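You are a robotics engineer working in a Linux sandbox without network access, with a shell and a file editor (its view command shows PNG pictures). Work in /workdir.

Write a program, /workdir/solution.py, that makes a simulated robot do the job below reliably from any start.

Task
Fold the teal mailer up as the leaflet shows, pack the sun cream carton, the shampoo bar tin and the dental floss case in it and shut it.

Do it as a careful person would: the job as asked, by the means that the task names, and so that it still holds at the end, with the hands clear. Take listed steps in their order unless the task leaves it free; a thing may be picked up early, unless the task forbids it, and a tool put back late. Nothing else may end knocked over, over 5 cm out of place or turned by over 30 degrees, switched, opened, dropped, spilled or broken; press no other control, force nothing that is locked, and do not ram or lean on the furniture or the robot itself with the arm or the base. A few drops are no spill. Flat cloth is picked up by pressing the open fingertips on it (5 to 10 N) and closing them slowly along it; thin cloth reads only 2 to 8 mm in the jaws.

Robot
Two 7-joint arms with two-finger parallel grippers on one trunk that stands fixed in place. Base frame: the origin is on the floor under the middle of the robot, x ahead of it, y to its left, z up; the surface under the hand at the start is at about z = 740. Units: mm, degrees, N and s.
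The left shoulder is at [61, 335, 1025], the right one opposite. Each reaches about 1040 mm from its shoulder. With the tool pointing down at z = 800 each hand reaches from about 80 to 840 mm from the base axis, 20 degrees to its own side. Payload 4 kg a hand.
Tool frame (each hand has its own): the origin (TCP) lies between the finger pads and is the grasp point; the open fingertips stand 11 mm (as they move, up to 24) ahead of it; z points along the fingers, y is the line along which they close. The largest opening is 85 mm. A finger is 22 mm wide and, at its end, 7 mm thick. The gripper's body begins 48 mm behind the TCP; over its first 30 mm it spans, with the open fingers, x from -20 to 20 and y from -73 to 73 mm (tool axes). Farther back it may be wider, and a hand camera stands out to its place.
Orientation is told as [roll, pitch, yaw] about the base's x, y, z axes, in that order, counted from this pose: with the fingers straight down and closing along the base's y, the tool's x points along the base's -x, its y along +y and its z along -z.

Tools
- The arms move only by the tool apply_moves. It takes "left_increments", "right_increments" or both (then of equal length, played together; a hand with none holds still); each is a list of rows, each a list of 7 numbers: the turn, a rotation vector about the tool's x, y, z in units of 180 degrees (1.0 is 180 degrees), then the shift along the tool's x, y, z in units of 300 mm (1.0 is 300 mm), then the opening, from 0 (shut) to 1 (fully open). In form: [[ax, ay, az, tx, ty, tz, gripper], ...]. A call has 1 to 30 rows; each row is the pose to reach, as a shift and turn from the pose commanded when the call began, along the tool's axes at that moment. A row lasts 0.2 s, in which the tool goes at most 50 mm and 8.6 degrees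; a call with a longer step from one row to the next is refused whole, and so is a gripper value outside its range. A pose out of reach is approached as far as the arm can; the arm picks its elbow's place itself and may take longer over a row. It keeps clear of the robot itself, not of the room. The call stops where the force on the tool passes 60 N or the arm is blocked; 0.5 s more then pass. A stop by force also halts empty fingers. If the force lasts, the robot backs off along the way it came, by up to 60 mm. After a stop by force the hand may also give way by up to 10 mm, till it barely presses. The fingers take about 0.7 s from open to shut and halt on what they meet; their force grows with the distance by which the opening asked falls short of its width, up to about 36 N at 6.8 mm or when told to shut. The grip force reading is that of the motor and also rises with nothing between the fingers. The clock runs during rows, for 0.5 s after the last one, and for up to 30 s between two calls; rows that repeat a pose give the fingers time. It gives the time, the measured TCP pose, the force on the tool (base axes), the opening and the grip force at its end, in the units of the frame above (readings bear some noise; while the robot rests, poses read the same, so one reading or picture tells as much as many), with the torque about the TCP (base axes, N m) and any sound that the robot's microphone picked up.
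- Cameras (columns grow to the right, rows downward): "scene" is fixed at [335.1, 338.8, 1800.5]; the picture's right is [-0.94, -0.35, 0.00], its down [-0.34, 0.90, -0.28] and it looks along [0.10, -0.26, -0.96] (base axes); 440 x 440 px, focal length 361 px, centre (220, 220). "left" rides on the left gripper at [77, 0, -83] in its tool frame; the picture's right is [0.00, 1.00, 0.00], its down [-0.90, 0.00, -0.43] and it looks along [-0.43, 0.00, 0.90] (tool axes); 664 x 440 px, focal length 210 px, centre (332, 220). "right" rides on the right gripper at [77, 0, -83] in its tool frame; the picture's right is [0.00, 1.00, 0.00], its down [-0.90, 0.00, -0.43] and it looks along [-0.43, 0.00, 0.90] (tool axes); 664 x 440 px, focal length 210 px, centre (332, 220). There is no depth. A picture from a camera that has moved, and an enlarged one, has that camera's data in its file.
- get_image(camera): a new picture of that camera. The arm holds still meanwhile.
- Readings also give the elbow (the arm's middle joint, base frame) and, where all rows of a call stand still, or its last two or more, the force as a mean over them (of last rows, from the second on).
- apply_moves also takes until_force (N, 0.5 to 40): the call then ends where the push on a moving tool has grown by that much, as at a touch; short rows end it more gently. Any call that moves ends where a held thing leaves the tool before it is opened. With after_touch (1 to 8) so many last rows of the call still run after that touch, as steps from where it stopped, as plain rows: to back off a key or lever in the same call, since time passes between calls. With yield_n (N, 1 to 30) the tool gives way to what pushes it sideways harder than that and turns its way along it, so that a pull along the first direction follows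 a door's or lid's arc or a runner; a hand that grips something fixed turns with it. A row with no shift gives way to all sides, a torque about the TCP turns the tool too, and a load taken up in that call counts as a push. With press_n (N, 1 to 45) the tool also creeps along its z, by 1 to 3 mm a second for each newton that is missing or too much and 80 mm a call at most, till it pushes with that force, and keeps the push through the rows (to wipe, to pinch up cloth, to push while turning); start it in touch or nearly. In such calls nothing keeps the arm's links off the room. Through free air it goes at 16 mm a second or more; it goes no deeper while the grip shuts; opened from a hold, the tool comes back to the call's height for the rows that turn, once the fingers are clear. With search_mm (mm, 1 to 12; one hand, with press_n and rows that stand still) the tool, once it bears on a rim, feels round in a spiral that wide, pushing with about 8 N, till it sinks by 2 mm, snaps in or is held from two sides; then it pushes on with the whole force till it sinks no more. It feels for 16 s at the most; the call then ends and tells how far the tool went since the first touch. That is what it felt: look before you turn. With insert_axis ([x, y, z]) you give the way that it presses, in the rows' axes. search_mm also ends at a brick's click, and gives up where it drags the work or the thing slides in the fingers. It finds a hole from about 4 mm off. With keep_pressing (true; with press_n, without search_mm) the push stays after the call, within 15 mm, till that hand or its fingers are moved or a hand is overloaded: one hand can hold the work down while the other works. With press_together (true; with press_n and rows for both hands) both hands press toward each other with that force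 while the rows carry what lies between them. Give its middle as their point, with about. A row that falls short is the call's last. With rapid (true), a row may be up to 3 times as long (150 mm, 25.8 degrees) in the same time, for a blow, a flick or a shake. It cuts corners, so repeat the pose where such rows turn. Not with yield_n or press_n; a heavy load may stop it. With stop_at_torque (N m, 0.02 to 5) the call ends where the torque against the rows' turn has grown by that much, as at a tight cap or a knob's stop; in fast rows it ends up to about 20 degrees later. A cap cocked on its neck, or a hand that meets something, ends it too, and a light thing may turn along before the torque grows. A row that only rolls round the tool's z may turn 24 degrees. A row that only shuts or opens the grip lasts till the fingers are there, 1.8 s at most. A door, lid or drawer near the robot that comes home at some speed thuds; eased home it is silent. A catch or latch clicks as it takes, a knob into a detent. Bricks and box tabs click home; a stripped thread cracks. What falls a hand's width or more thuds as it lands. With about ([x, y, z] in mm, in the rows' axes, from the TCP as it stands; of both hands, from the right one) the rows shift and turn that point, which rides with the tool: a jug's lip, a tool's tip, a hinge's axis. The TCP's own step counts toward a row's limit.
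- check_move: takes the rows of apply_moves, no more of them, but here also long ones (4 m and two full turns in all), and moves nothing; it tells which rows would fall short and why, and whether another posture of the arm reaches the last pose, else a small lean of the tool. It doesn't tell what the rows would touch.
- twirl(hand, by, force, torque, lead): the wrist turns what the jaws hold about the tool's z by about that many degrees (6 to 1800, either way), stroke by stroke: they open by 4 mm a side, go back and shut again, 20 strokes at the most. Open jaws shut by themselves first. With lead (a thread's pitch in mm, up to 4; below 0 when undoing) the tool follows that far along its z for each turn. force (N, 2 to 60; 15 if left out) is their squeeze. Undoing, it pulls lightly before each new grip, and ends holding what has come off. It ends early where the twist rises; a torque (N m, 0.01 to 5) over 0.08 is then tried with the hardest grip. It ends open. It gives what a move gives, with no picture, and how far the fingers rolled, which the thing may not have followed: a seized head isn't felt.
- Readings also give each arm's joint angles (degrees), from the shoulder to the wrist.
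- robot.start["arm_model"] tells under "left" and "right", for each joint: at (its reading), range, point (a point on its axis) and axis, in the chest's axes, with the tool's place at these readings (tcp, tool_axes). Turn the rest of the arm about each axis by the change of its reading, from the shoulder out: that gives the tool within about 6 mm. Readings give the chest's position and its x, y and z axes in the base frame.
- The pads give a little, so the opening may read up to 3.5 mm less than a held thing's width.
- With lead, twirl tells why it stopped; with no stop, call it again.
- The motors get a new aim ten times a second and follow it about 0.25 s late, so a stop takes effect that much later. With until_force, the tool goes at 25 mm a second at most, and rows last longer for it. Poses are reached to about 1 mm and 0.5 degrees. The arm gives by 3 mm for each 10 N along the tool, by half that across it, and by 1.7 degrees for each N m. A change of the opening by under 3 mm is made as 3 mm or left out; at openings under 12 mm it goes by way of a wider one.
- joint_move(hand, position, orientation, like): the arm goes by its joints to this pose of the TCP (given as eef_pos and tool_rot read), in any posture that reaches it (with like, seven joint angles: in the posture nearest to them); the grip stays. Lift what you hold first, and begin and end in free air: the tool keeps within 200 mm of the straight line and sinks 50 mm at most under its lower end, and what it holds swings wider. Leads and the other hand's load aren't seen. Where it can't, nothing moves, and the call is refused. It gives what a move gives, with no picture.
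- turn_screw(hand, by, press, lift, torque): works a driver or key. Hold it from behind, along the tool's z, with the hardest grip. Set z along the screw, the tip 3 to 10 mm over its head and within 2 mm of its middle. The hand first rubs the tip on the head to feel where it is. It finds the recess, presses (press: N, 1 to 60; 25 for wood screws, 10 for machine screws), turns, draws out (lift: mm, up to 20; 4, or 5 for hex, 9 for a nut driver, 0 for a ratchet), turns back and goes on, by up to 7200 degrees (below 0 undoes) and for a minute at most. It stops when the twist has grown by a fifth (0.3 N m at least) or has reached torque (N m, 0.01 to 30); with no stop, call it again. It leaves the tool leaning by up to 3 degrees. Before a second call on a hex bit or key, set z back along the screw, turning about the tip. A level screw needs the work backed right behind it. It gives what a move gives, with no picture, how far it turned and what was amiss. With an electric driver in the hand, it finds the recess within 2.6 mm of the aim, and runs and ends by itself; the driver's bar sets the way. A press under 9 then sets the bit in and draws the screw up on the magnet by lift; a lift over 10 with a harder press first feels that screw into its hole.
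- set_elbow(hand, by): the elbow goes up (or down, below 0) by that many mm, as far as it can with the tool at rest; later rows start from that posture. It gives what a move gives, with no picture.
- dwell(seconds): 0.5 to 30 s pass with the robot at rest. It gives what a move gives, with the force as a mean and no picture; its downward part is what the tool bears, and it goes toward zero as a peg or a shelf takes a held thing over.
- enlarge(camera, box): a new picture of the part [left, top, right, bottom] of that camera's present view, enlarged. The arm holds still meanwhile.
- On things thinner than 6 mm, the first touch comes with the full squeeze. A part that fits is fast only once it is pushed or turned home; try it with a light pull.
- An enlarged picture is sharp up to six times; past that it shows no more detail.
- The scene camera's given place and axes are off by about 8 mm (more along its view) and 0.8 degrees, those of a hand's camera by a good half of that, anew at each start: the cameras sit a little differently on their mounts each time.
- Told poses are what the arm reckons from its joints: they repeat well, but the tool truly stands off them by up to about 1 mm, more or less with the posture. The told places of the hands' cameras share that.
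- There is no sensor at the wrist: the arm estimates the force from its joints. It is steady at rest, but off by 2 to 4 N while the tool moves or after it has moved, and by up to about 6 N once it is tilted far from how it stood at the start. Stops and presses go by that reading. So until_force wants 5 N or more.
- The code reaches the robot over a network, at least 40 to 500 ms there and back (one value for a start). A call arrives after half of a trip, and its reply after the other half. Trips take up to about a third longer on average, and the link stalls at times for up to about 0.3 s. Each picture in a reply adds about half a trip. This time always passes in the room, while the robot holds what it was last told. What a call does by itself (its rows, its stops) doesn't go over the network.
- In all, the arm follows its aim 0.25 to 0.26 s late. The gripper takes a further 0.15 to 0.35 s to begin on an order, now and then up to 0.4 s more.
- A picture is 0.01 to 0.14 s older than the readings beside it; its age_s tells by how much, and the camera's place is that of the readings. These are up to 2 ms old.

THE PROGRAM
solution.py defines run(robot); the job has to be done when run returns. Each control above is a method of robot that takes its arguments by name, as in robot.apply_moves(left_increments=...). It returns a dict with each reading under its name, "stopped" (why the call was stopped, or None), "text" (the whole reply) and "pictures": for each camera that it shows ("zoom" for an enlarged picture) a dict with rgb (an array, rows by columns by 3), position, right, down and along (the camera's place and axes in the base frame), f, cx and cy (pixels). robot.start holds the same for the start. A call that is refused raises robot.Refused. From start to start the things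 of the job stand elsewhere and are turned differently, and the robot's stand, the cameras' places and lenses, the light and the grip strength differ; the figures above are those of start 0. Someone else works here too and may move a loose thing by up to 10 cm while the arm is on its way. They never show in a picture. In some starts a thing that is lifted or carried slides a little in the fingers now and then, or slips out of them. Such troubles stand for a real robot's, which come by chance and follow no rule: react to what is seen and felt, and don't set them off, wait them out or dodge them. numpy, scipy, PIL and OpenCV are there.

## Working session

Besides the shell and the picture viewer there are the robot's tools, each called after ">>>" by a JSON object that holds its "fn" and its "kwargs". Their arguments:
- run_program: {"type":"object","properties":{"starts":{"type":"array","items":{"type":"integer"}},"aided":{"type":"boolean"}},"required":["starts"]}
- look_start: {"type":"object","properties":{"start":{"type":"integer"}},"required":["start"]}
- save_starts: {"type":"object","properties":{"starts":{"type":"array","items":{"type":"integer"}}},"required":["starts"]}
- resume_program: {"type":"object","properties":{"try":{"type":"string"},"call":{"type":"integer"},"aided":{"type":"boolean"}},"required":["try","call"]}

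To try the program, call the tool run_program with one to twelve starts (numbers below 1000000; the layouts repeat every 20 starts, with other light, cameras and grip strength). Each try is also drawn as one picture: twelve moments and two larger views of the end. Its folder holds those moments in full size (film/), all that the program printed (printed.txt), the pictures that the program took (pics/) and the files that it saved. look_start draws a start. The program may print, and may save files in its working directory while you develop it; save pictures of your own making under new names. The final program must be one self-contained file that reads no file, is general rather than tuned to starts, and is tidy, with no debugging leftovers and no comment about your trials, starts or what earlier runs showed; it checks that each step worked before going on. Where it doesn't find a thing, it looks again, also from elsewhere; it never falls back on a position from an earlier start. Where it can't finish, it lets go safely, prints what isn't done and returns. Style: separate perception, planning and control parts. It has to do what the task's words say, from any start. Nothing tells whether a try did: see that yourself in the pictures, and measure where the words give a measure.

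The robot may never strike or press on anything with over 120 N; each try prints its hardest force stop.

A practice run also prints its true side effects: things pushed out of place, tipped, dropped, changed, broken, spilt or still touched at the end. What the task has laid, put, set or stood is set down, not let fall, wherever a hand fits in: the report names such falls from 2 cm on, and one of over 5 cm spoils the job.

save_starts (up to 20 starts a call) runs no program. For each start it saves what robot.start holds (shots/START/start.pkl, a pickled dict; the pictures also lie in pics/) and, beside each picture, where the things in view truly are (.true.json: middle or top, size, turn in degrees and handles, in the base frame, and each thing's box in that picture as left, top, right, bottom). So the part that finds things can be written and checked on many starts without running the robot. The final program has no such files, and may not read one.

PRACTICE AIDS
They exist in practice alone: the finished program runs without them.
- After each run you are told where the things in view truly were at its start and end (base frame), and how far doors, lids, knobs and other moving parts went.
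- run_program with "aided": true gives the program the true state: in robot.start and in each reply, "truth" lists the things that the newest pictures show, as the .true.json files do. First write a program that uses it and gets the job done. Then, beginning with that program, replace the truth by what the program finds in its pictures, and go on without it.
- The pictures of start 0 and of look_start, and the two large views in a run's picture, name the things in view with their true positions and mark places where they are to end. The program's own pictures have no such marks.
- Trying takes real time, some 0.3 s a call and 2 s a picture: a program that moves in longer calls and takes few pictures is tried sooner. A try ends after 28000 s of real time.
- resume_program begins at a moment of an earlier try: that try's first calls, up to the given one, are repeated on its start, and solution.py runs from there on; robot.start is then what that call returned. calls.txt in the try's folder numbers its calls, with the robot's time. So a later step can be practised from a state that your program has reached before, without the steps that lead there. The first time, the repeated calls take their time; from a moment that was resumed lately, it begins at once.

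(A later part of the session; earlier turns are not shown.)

>>> {"fn": "run_program", "kwargs": {"starts": [16,38,25], "aided": true}}

```text
start 16: the program ran to its end; ended at 313 s after 156 calls; force stops 0; side effects: post box front is still touched; picture: runs/062_start16/film.png
truly, at the start (base frame, mm): teal mailer middle [391.0, 260.0, 741.0], turned -99.0 degrees; sun cream carton middle [580.0, -227.0, 756.0], turned 2.0 degrees; teal mailer inside top [395.0, 259.0, 743.0], turned -99.0 degrees; shampoo bar tin middle [570.0, -147.0, 755.0], turned -9.0 degrees; dental floss case middle [592.0, -62.0, 754.0], turned 5.0 degrees; teal mailer back wall middle [493.0, 243.0, 741.0], turned to -0.0 degrees (shut 90.0, open 0.0); teal mailer left back ear middle [513.0, 377.0, 741.0], turned to 0.0 degrees (shut 90.0, open 0.0); teal mailer lid middle [593.0, 227.0, 741.0], turned to -0.0 degrees (shut 90.0, open 0.0); teal mailer left outer wall middle [415.0, 403.0, 741.0], turned to 0.0 degrees (shut 90.0, open 0.0); teal mailer right back ear middle [469.0, 110.0, 741.0], turned to 0.0 degrees (shut 90.0, open 0.0); teal mailer left lid wing middle [614.0, 349.0, 741.0], turned to 0.0 degrees (shut 90.0, open 0.0); teal mailer left wall top middle [421.0, 442.0, 741.0], turned to 0.0 degrees (shut 90.0, open 0.0); teal mailer front wall middle [289.0, 277.0, 741.0], turned to 0.0 degrees (shut 90.0, open 0.0); teal mailer right outer wall middle [367.0, 117.0, 741.0], turned to 0.0 degrees (shut 90.0, open 0.0); teal mailer right lid wing middle [573.0, 104.0, 741.0], turned to 0.0 degrees (shut 90.0, open 0.0); teal mailer left front ear middle [313.0, 410.0, 741.0], turned to -0.0 degrees (shut 90.0, open 0.0)
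truly, at the end (base frame, mm): teal mailer middle [438.0, 241.0, 742.0], turned -90.0 degrees; sun cream carton middle [580.0, -227.0, 756.0], turned 2.0 degrees; teal mailer inside top [442.0, 241.0, 743.0], turned -90.0 degrees; shampoo bar tin middle [570.0, -147.0, 755.0], turned -9.0 degrees; dental floss case middle [592.0, -62.0, 754.0], turned 5.0 degrees; teal mailer front wall middle [372.0, 241.0, 778.0], turned to 90.2 degrees (shut 90.0, open 0.0); teal mailer right front ear middle [403.0, 136.0, 777.0], turned to 89.6 degrees (shut 90.0, open 0.0); teal mailer right inner wall middle [439.0, 140.0, 779.0], turned to 90.7 degrees (shut 90.0, open 0.0); teal mailer right wall top middle [439.0, 136.0, 815.0], turned to 88.8 degrees (shut 90.0, open 0.0); teal mailer right outer wall middle [439.0, 132.0, 778.0], turned to 89.6 degrees (shut 90.0, open 0.0); teal mailer right back ear middle [476.0, 136.0, 777.0], turned to 89.6 degrees (shut 90.0, open 0.0); teal mailer back wall middle [506.0, 241.0, 778.0], turned to 89.2 degrees (shut 90.0, open 0.0); teal mailer left front ear middle [402.0, 346.0, 777.0], turned to 89.6 degrees (shut 90.0, open 0.0); teal mailer left inner wall middle [438.0, 342.0, 779.0], turned to 89.6 degrees (shut 90.0, open 0.0); teal mailer left wall top middle [438.0, 346.0, 815.0], turned to 89.9 degrees (shut 90.0, open 0.0); teal mailer left outer wall middle [438.0, 349.0, 778.0], turned to 89.6 degrees (shut 90.0, open 0.0)
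truly, parts that move: teal mailer back wall turns from 90 (shut) to 0 (open) degrees: -0 at the start, -0.1 to 138.8 on the way, 89.2 at the end; teal mailer left back ear turns from 90 (shut) to 0 (open) degrees: 0 at the start, -6.4 to 160.9 on the way, 89.6 at the end; teal mailer lid turns from 90 (shut) to 0 (open) degrees: -0 at the start, -42.2 to 25 on the way, -21.2 at the end; teal mailer left outer wall turns from 90 (shut) to 0 (open) degrees: 0 at the start, -0.1 to 90.3 on the way, 89.6 at the end; teal mailer right back ear turns from 90 (shut) to 0 (open) degrees: 0 at the start, -0.8 to 158.4 on the way, 89.6 at the end; teal mailer left lid wing turns from 90 (shut) to 0 (open) degrees: 0 at the start, -0.5 to 10.1 on the way, 0.9 at the end; teal mailer left wall top turns from 90 (shut) to 0 (open) degrees: 0 at the start, 0 to 98.9 on the way, 89.9 at the end; teal mailer front wall turns from 90 (shut) to 0 (open) degrees: 0 at the start, 0 to 140.5 on the way, 90.2 at the end

start 38: the program ran to its end; ended at 372 s after 186 calls; force stops 0; side effects: none; picture: runs/062_start38/film.png
truly, at the start (base frame, mm): teal mailer middle [443.0, 238.0, 741.0], turned -85.0 degrees; sun cream carton middle [475.0, -141.0, 756.0], turned -86.0 degrees; teal mailer inside top [447.0, 238.0, 743.0], turned -85.0 degrees; shampoo bar tin middle [555.0, -128.0, 755.0], turned -97.0 degrees; dental floss case middle [640.0, -147.0, 754.0], turned -83.0 degrees; teal mailer back wall middle [546.0, 248.0, 741.0], turned to -0.0 degrees (shut 90.0, open 0.0); toiletry board middle [560.0, -140.0, 745.0], turned -89.0 degrees; teal mailer right back ear middle [557.0, 113.0, 741.0], turned to 0.0 degrees (shut 90.0, open 0.0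); teal mailer right outer wall middle [457.0, 93.0, 741.0], turned to 0.0 degrees (shut 90.0, open 0.0); teal mailer front wall middle [341.0, 228.0, 741.0], turned to 0.0 degrees (shut 90.0, open 0.0); teal mailer lid middle [646.0, 257.0, 741.0], turned to 0.0 degrees (shut 90.0, open 0.0); teal mailer left back ear middle [531.0, 382.0, 741.0], turned to 0.0 degrees (shut 90.0, open 0.0); teal mailer left outer wall middle [429.0, 382.0, 741.0], turned to 0.0 degrees (shut 90.0, open 0.0); teal mailer right wall top middle [461.0, 54.0, 741.0], turned to 0.0 degrees (shut 90.0, open 0.0); teal mailer right lid wing middle [659.0, 133.0, 741.0], turned to 0.0 degrees (shut 90.0, open 0.0); teal mailer right front ear middle [355.0, 94.0, 741.0], turned to -0.0 degrees (shut 90.0, open 0.0)
truly, at the end (base frame, mm): teal mailer middle [478.0, 510.0, 741.0], turned -98.0 degrees; sun cream carton middle [475.0, -141.0, 756.0], turned -86.0 degrees; teal mailer inside top [482.0, 509.0, 743.0], turned -98.0 degrees; shampoo bar tin middle [555.0, -128.0, 755.0], turned -97.0 degrees; dental floss case middle [640.0, -147.0, 754.0], turned -83.0 degrees; teal mailer right inner wall middle [459.0, 375.0, 832.0], turned to 57.6 degrees (shut 90.0, open 0.0); teal mailer right wall top middle [456.0, 354.0, 801.0], turned to 20.1 degrees (shut 90.0, open 0.0); teal mailer lid middle [608.0, 492.0, 861.0], turned to -20.3 degrees (shut 90.0, open 0.0); teal mailer right front ear middle [420.0, 409.0, 781.0], turned to 85.9 degrees (shut 90.0, open 0.0); teal mailer left lid wing middle [625.0, 615.0, 862.0], turned to 0.6 degrees (shut 90.0, open 0.0); teal mailer left front ear middle [450.0, 621.0, 781.0], turned to 87.2 degrees (shut 90.0, open 0.0); teal mailer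 left back ear middle [542.0, 610.0, 784.0], turned to 84.4 degrees (shut 90.0, open 0.0); teal mailer front wall middle [406.0, 520.0, 777.0], turned to 79.8 degrees (shut 90.0, open 0.0); teal mailer tuck flap middle [669.0, 483.0, 937.0], turned to -0.0 degrees (shut 90.0, open 0.0); teal mailer right outer wall middle [460.0, 379.0, 770.0], turned to 49.9 degrees (shut 90.0, open 0.0); teal mailer right back ear middle [512.0, 397.0, 785.0], turned to 86.3 degrees (shut 90.0, open 0.0)
truly, parts that move: teal mailer back wall turns from 90 (shut) to 0 (open) degrees: -0 at the start, -0 to 138.7 on the way, 71.2 at the end; teal mailer right back ear turns from 90 (shut) to 0 (open) degrees: 0 at the start, -0.8 to 159.3 on the way, 86.3 at the end; teal mailer right outer wall turns from 90 (shut) to 0 (open) degrees: 0 at the start, 0 to 91.2 on the way, 49.9 at the end; teal mailer front wall turns from 90 (shut) to 0 (open) degrees: 0 at the start, 0 to 140.2 on the way, 79.8 at the end; teal mailer lid turns from 90 (shut) to 0 (open) degrees: 0 at the start, -41.4 to 25 on the way, -20.3 at the end; teal mailer left back ear turns from 90 (shut) to 0 (open) degrees: 0 at the start, -6.2 to 159.8 on the way, 84.4 at the end; teal mailer left outer wall turns from 90 (shut) to 0 (open) degrees: 0 at the start, 0 to 8 on the way, 0 at the end; teal mailer right wall top turns from 90 (shut) to 0 (open) degrees: 0 at the start, 0 to 40.6 on the way, 20.1 at the end
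Could not lock the right wall: it does not look right
Could not lock the right wall: something is caught in the right fingers
Could not lock the right wall: the fingers missed the front wall
Could not lock the right wall: the fingers missed the front wall
Could not lock the right wall: the fingers missed the front wall
Could not lock the right wall: the fingers missed the front wall
Not done: lock the right wall, crease the left wall, lock the left wall, slide the mailer over for packing, pack the shampoo bar tin, pack the dental floss case, pack the sun cream carton, fold the tuck flap, fold in the right wing, fold in the left wing, shut the lid

start 25: the program ran to its end; ended at 333 s after 156 calls; force stops 0; side effects: post box front is still touched; picture: runs/062_start25/film.png
truly, at the start (base frame, mm): teal mailer middle [402.0, 168.0, 741.0], turned -120.0 degrees; sun cream carton middle [422.0, -209.0, 756.0], turned -83.0 degrees; teal mailer inside top [405.0, 166.0, 743.0], turned -120.0 degrees; shampoo bar tin middle [501.0, -191.0, 755.0], turned -94.0 degrees; dental floss case middle [587.0, -205.0, 754.0], turned -80.0 degrees; toiletry board middle [507.0, -202.0, 745.0], turned -86.0 degrees; teal mailer right lid wing middle [518.0, -42.0, 741.0], turned to 0.0 degrees (shut 90.0, open 0.0); teal mailer left back ear middle [557.0, 235.0, 741.0], turned to 0.0 degrees (shut 90.0, open 0.0); teal mailer left outer wall middle [474.0, 294.0, 741.0], turned to 0.0 degrees (shut 90.0, open 0.0); teal mailer left wall top middle [494.0, 329.0, 741.0], turned to 0.0 degrees (shut 90.0, open 0.0); teal mailer back wall middle [491.0, 117.0, 741.0], turned to -0.0 degrees (shut 90.0, open 0.0); teal mailer left inner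 wall middle [514.0, 363.0, 741.0], turned to 0.0 degrees (shut 90.0, open 0.0); teal mailer right back ear middle [423.0, 1.0, 741.0], turned to 0.0 degrees (shut 90.0, open 0.0); teal mailer left front ear middle [381.0, 336.0, 741.0], turned to -0.0 degrees (shut 90.0, open 0.0); teal mailer left lid wing middle [642.0, 174.0, 741.0], turned to 0.0 degrees (shut 90.0, open 0.0); teal mailer front wall middle [313.0, 220.0, 741.0], turned to 0.0 degrees (shut 90.0, open 0.0)
truly, at the end (base frame, mm): teal mailer middle [440.0, 240.0, 742.0], turned -90.0 degrees; sun cream carton middle [422.0, -209.0, 756.0], turned -83.0 degrees; teal mailer inside top [444.0, 240.0, 743.0], turned -90.0 degrees; shampoo bar tin middle [501.0, -191.0, 755.0], turned -94.0 degrees; dental floss case middle [587.0, -205.0, 754.0], turned -80.0 degrees; teal mailer front wall middle [373.0, 240.0, 778.0], turned to 90.2 degrees (shut 90.0, open 0.0); teal mailer right front ear middle [404.0, 135.0, 777.0], turned to 89.6 degrees (shut 90.0, open 0.0); teal mailer right inner wall middle [440.0, 139.0, 780.0], turned to 98.8 degrees (shut 90.0, open 0.0); teal mailer right wall top middle [440.0, 135.0, 815.0], turned to 80.6 degrees (shut 90.0, open 0.0); teal mailer right back ear middle [477.0, 135.0, 777.0], turned to 89.6 degrees (shut 90.0, open 0.0); teal mailer back wall middle [507.0, 240.0, 778.0], turned to 89.1 degrees (shut 90.0, open 0.0); teal mailer left front ear middle [403.0, 345.0, 777.0], turned to 89.6 degrees (shut 90.0, open 0.0); teal mailer left inner wall middle [440.0, 341.0, 780.0], turned to 98.5 degrees (shut 90.0, open 0.0); teal mailer left wall top middle [440.0, 345.0, 815.0], turned to 80.9 degrees (shut 90.0, open 0.0); teal mailer left outer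 wall middle [440.0, 349.0, 778.0], turned to 89.7 degrees (shut 90.0, open 0.0); teal mailer lid middle [531.0, 240.0, 875.0], turned to -20.5 degrees (shut 90.0, open 0.0)
truly, parts that move: teal mailer right lid wing turns from 90 (shut) to 0 (open) degrees: 0 at the start, 0 to 1 on the way, 0.9 at the end; teal mailer left back ear turns from 90 (shut) to 0 (open) degrees: 0 at the start, -6 to 159.5 on the way, 89.6 at the end; teal mailer left outer wall turns from 90 (shut) to 0 (open) degrees: 0 at the start, 0 to 90.3 on the way, 89.7 at the end; teal mailer left wall top turns from 90 (shut) to 0 (open) degrees: 0 at the start, 0 to 99 on the way, 80.9 at the end; teal mailer back wall turns from 90 (shut) to 0 (open) degrees: -0 at the start, -0 to 138.6 on the way, 89.1 at the end; teal mailer left inner wall turns from 90 (shut) to 0 (open) degrees: 0 at the start, 0 to 109.6 on the way, 98.5 at the end; teal mailer right back ear turns from 90 (shut) to 0 (open) degrees: 0 at the start, -0.8 to 159 on the way, 89.6 at the end; teal mailer left front ear turns from 90 (shut) to 0 (open) degrees: -0 at the start, -16.6 to 159.6 on the way, 89.6 at the end
```

```bash
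cd /workdir/dev; ./sm 062; W=200 ./lg 062_start16 "roll_wall|lock_wall|!!|lock the" | sed 's/ q\[[^]]*\]//; s/stopped in row.*/STOP/' | head -40; ./lg 062_start[23] "e[12][0-9] .*(roll|STOP|stopped)|click|lock_wall L\[.* z9|!!" | sed 's/stopped in row.*/STOP/'
```

```text
062_start16: t=313 B=89 lBE=90 L=-21 lO=90 rBE=90 lG=1 lW=90 F=90 rO=90 rG=1 lFE=90 lI=90 rI=91 rW=89 rFE=90 T=-0 sun c[142 -468 16] shamp[132 -388 15] denta[154 -303 14]
062_start25: t=333 rG=1 lBE=90 lO=90 lW=81 B=89 lI=98 rBE=90 lFE=90 lG=1 F=90 T=-0 L=-21 rI=99 rW=81 rO=90 rFE=90 sun c[-18 -449 16] shamp[61 -431 15] denta[147 -445 14]
062_start38: t=372 B=71 rBE=86 rO=50 F=80 L=-20 lBE=84 lO=0 rW=20 rG=1 rFE=86 lI=1 lW=0 lFE=87 lG=1 rI=58 T=-0 sun c[88 -645 16] shamp[165 -621 15] denta[252 -628 14]
!! Could not lock the right wall: it does not look right
!! Could not lock the right wall: something is caught in the right fingers
!! Could not lock the right wall: the fingers missed the front wall
!! Could not lock the right wall: the fingers missed the front wall
!! Could not lock the right wall: the fingers missed the front wall
!! Could not lock the right wall: the fingers missed the front wall
!! Not done: lock the right wall, crease the left wall, lock the left wall, slide the mailer over for packing, pack the shampoo bar tin, pack the dental floss case, pack 
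## 062_start16
== lock the right wall call 99 t=199 edge 262
107 lock_wall L[30 107 87] F[0 0 0] w49 bf64.7/89.2 [1 -1 0 1]  
108 lock_wall L[2 109 70] F[0 1 4] w49 B=86 bf86.2/89.6 z91.0 w48.9 [1 -2 0 0]  
111 roll_wall R[-7 -218 58] F[-1 1 0] w0 bf86.3/89.4 z68.5 w0.0  
112 roll_wall R[-7 -116 124] F[0 0 0] w0 rBE=89 rO=87 rI=4 rW=4 rFE=89 bf?/?  
113 roll_wall R[-6 -99 99] F[-1 0 1] w56 lBE=87 rO=90 lFE=89 rI=13 rW=32 bf?/? [2 0 0 1]  
114 roll_wall R[-6 -88 49] F[0 1 3] w49 rI=21 rW=98 bf?/89.4 z70.0 w49.1 [1 2 0 0]  
115 roll_wall R[-7 -94 8] F[0 1 0] w38 rI=61 bf?/89.4 z30.5 w38.3  
116 roll_wall R[-6 -99 9] F[0 3 0] w28 lBE=84 lFE=87 rI=70 rW=94 bf?/89.5 z32.3 w28.4 [1 -2 0 0]  
117 roll_wall R[-6 -106 9] F[-2 -2 4] w9 rI=109 rW=71 bf?/90.2 z33.1 w9.2 [2 0 0 0]  
118 roll_wall R[-6 -106 9] F[-1 0 0] w16 rI=102 rW=78 bf?/90.3 z33.1 w15.9  
119 roll_wall R[-6 -106 9] F[-1 1 0] w10 bf?/90.3 z33.2 w9.7  
120 roll_wall R[-6 -106 4] F[-2 1 2] w9 e22 rI=91 rW=90 bf?/90.4 z27.9 w9.2 [1 -1 0 0] click, click STOP
121 roll_wall R[-8 -104 8] F[0 1 -1] w42 bf?/90.4 z30.3 w42.1 [1 0 0 0]  
122 roll_wall R[-8 -105 101] F[-1 0 -2] w42 bf?/?  
123 lock_wall L[1 105 70] F[-1 0 -1] w49 bf?/? z90.9 w48.9  
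124 lock_wall L[1 104 161] F[0 0 -1] w49 bf?/90.4  
== lock the left wall call 142 t=283 edge 262
143 roll_wall L[-8 217 58] F[0 1 -1] w0 lO=38 lW=1 bf?/90.2 z68.0 w0.0 [0 1 0 0]  
144 roll_wall L[-8 114 125] F[0 2 -1] w0 lBE=89 lO=87 lW=4 lFE=89 lI=4 bf?/90.2 [1 1 0 0]  
145 roll_wall L[-7 97 100] F[0 2 2] w56 lO=90 lW=33 lI=13 bf?/90.2 [1 0 0 0]  
146 roll_wall L[-8 86 49] F[0 1 2] w50 lW=99 lI=19 bf?/90.3 z69.5 w49.7 [1 1 0 0]  
147 roll_wall L[-8 92 9] F[0 -1 1] w38 lI=57 bf?/90.3 z31.6 w38.1 [0 1 0 0]  
148 roll_wall L[-8 97 9] F[0 -2 0] w28 lW=93 lI=71 bf?/90.2 z32.5 w28.1 [1 2 0 0]  
149 roll_wall L[-7 105 9] F[-2 -1 3] w9 lW=71 lI=109 bf?/90.2 z33.5 w9.2 [1 0 0 0]  
150 roll_wall L[-8 105 9] F[0 0 -1] w16 lW=79 lI=101 bf?/90.2 z33.5 w15.9 [0 1 0 0]  
151 roll_wall L[-8 106 9] F[0 1 -2] w10 bf?/90.2 z33.6 w9.7  
152 roll_wall L[-7 105 3] F[-2 3 2] w9 e22 lW=91 lI=90 bf?/90.3 z27.7 w9.2 [0 0 0 0] click, click STOP
153 roll_wall L[-9 104 8] F[-1 0 0] w42 bf?/90.3 z30.4 w42.1 [0 1 0 0]  
154 roll_wall L[-8 105 102] F[0 1 -1] w42 bf?/90.3  
## 062_start25
109 lock_wall L[0 108 70] F[-1 1 2] w50 B=87 bf86.9/89.6 z91.1 w49.6  
121 roll_wall R[-7 -104 7] F[1 -2 1] w9 e25 rI=100 rW=80 bf?/86.9 z31.3 w9.2 click, click STOP
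124 lock_wall L[0 104 70] F[1 1 -1] w50 bf?/? z91.2 w49.6  
151 roll_wall L[-7 105 7] F[0 2 -1] w9 bf?/90.2 z30.9 w9.2 [-1 0 0 0] click, click 
152 roll_wall L[-7 105 4] F[0 0 -1] w9 e23 lW=81 bf?/90.2 z28.5 w9.2 [-1 -1 0 0]  STOP
## 062_start38
109 lock_wall L[0 106 70] F[0 0 3] w49 B=86 bf86.1/89.7 z90.5 w49.2 [1 -1 0 0]  
!! Could not lock the right wall: it does not look right
137 lock_wall L[1 108 71] F[0 0 5] w50 F=83 rFE=75 lI=1 bf?/82.6 z91.4 w49.6 [9 -1 0 0]  
!! Could not lock the right wall: something is caught in the right fingers
!! Could not lock the right wall: the fingers missed the front wall
!! Could not lock the right wall: the fingers missed the front wall
!! Could not lock the right wall: the fingers missed the front wall
!! Could not lock the right wall: the fingers missed the front wall
!! Not done: lock the right wall, crease the left wall, lock the left wall, slide the mailer over for packing, pack the shampoo bar tin, pack the dental floss c
```

```bash
cd /workdir/dev; ls; W=200 ./lg 062_start38 "roll_wall|lock_wall|hold|LOOK|!!" | tail -90
```

```text
c1.py
e1.py
e10.py
e11.py
e12.py
e13.py
e14.py
e15.py
e16.py
e17.py
e18.py
e2.py
e3.py
e4.py
e5.py
e6.py
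e7.py
e8.py
e9.py
ear1.py
ed.py
edge.py
ev.py
ev2.py
ev3.py
gortho.py
inj1.py
inj2.py
inj3.py
kin.py
kin2.py
lay.py
lg
lg.sh
lib.py
lv.py
mk.py
mk.sh
mock.py
mock2.py
model.py
mont.py
ortho.py
p1.py
p2.py
p3.py
pk1.py
q.txt
rs.py
rv.py
sm
st.py
st2.py
t1.py
t2.py
t3.py
tail.py
x1.py
xlib.py
z1.py
## 062_start38
14 LOOK find 6: s0.49 err[-6.7 -2.0 0.5] 0.4s
17 LOOK fit_ 2: s0.97 err[-0.8 -0.3 0.9] 0.1s
26 LOOK fit_ 2: s0.96 err[-1.1 0.0 0.5] 0.1s
38 LOOK fit_ 2: s0.95 err[-1.1 -0.1 0.4] F=83/82 0.1s
39 hold R[-67 -40 40] F[0 0 0] w51 [1 0 0 0]  
40 hold R[-67 -39 36] F[1 0 0] w3 F=90 [-1 0 0 0]  
43 LOOK fit_ 1: s0.95 err[-1.5 0.3 0.2] 0.0s
57 LOOK fit_ 1: s0.93 err[0.2 0.0 0.4] B=68/68 L=-21/-21 0.1s
69 LOOK fit_ 1: s0.87 err[0.1 -0.5 0.3] lBE=86/85 lFE=85/87 0.1s
72 LOOK fit_ 1: s0.93 err[0.2 -0.6 0.0] 0.1s
77 LOOK fit_ 2: s0.95 err[-0.1 -0.4 -0.0] 0.1s
78 hold L[-67 40 39] F[-1 3 0] w51 [0 0 0 0]  
79 hold L[-68 38 35] F[-1 2 0] w3 F=90 [-1 0 0 0]  
92 LOOK fit_ 1: s0.94 err[-0.3 -0.1 0.2] rBE=85/86 rFE=85/86 0.1s
100 LOOK fit_ 1: s0.94 err[-0.4 -0.0 0.0] rO=40/40 rW=2/1 rI=1/1 0.1s
105 LOOK fit_ 2: s0.94 err[-0.7 0.4 0.1] 0.1s
106 hold R[-66 -40 40] F[0 0 -1] w51 [1 0 0 0]  
107 hold R[-66 -39 35] F[2 0 1] w3 F=90 [1 -1 0 0]  
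108 lock_wall L[29 106 87] F[-1 0 1] w49 bf65.1/89.6 [1 0 0 0]  
109 lock_wall L[0 106 70] F[0 0 3] w49 B=86 bf86.1/89.7 z90.5 w49.2 [1 -1 0 0]  
112 roll_wall R[-8 -217 58] F[2 -1 2] w0 bf85.9/89.6 z67.8 w0.0  
113 roll_wall R[-9 -115 124] F[2 -1 2] w0 rBE=89 rO=87 rW=4 rFE=89 rI=3 bf?/?  
114 roll_wall R[-9 -97 97] F[0 -1 0] w55 B=73 rBE=87 rO=64 F=82 rFE=86 bf72.7/82.5 [9 95 -5 1]  
115 roll_wall R[-8 -87 48] F[0 0 1] w50 B=68 rO=36 rI=1 bf68.4/82.0 z68.1 w49.6 [29 174 -9 0]  
116 roll_wall R[-7 -94 8] F[-1 1 1] w38 rO=22 rW=0 rFE=76 bf67.8/81.7 z30.5 w38.4 [36 196 -9 0]  
117 roll_wall R[-7 -98 8] F[-1 0 0] w26 rO=33 bf67.8/81.7 z32.1 w25.6  
118 roll_wall R[-8 -105 7] F[0 -1 1] w0 bf67.8/81.6 z31.3 w0.0  
119 roll_wall R[-8 -105 7] F[0 0 1] w16 bf67.8/81.6 z31.3 w16.0  
120 roll_wall R[-8 -105 7] F[0 0 1] w10 bf67.8/81.6 z31.3 w10.0  
121 roll_wall R[-7 -104 0] F[-5 -9 26] w9 e18 bf67.8/81.4 z24.1 w8.8  
122 roll_wall R[-8 -105 9] F[0 -1 -1] w42 bf67.8/81.4 z31.2 w41.6  
123 roll_wall R[-8 -105 101] F[-1 0 0] w42 bf67.8/81.4  
124 lock_wall L[1 103 69] F[-2 2 0] w49 rFE=72 bf67.8/81.0 z89.6 w49.2 [35 195 -9 0]  
125 lock_wall L[0 102 160] F[-1 1 0] w49 F=80 bf67.8/80.4  
129 LOOK fit_ 2: s0.84 err[-1.7 0.3 0.3] rFE=86/72 rO=17/33 rW=19/0 rI=20/-1 0.2s
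!! Could not lock the right wall: it does not look right
133 LOOK fit_ 2: s0.92 err[-1.0 -0.3 0.4] rO=28/33 rW=5/0 rI=5/-1 0.2s
134 hold R[-67 -56 77] F[1 0 1] w51 e41 [1 0 0 0]  
135 hold R[-67 -55 74] F[1 0 1] w3 [11 -1 0 0]  
136 lock_wall L[31 108 87] F[0 -1 1] w49 bf67.3/81.7 [10 -2 0 0]  
137 lock_wall L[1 108 71] F[0 0 5] w50 F=83 rFE=75 lI=1 bf?/82.6 z91.4 w49.6 [9 -1 0 0]  
140 roll_wall R[-8 -218 58] F[2 -1 2] w0 q[5 90 -72 103 -16 -26 11] bf?/83.4 z68.0 w0.0  
141 roll_wall R[-8 -115 125] F[0 0 1] w0 rO=86 rW=5 rFE=89 rI=3 bf?/83.8 [9 0 0 0]  
142 roll_wall R[-8 -98 101] F[0 -1 4] w56 B=70 rBE=94 rO=91 rW=15 rFE=101 lFE=108 rI=11 bf70.2/84.4 [7 18 1 0]  
143 roll_wall R[-6 -85 74] F[4 1 7] w59 e23 rBE=96 F=86 rW=41 rFE=90 rI=40 bf70.0/86.2 z91.7 w58.8 [8 21 2 0]  
144 roll_wall R[-7 -85 72] F[4 3 7] w48 e61 rBE=88 rO=87 rW=37 rI=57 bf70.0/87.0 z91.4 w47.6  
145 roll_wall R[-10 -85 69] F[2 4 9] w38 e59 F=88 rW=27 lFE=99 rI=77 bf70.2/88.2 z90.4 w38.0 [5 16 2 0]  
146 roll_wall R[-11 -86 69] F[1 7 12] w27 e61 rO=89 rW=15 lFE=93 rI=95 bf70.4/88.3 z90.9 w26.8 [3 12 2 0]  
!! Could not lock the right wall: something is caught in the right fingers
157 LOOK fit_ 2: s0.87 err[-2.1 -1.1 0.5] rFE=72/86 rO=55/50 rW=54/20 rI=59/58 0.2s
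158 hold R[-65 -80 123] F[0 -1 0] w51 e93 [2 1 -1 0]  
159 hold R[-64 -79 120] F[1 -1 0] w0  
!! Could not lock the right wall: the fingers missed the front wall
165 LOOK fit_ 2: s0.87 err[-1.1 -0.7 0.4] rO=54/50 rW=52/20 rI=60/58 0.2s
166 hold R[-67 -80 126] F[1 -1 0] w52 e96 [1 1 0 0]  
167 hold R[-67 -79 122] F[1 0 0] w0  
!! Could not lock the right wall: the fingers missed the front wall
173 LOOK fit_ 2: s0.88 err[-0.5 -0.9 0.5] rO=55/50 rW=51/20 rI=59/58 0.2s
174 hold R[-67 -80 124] F[1 -1 0] w52 e94  
175 hold R[-67 -79 121] F[1 -1 0] w0  
!! Could not lock the right wall: the fingers missed the front wall
181 LOOK fit_ 2: s0.88 err[-0.3 -0.7 0.4] rO=55/50 rW=50/20 rI=59/58 0.2s
182 hold R[-64 -81 123] F[0 -1 1] w51 e93 [0 1 0 0]  
183 hold R[-63 -80 119] F[0 -1 0] w0  
!! Could not lock the right wall: the fingers missed the front wall
!! Not done: lock the right wall, crease the left wall, lock the left wall, slide the mailer over for packing, pack the shampoo bar tin, pack the dental floss case, pack the sun cream carton, fold the
```

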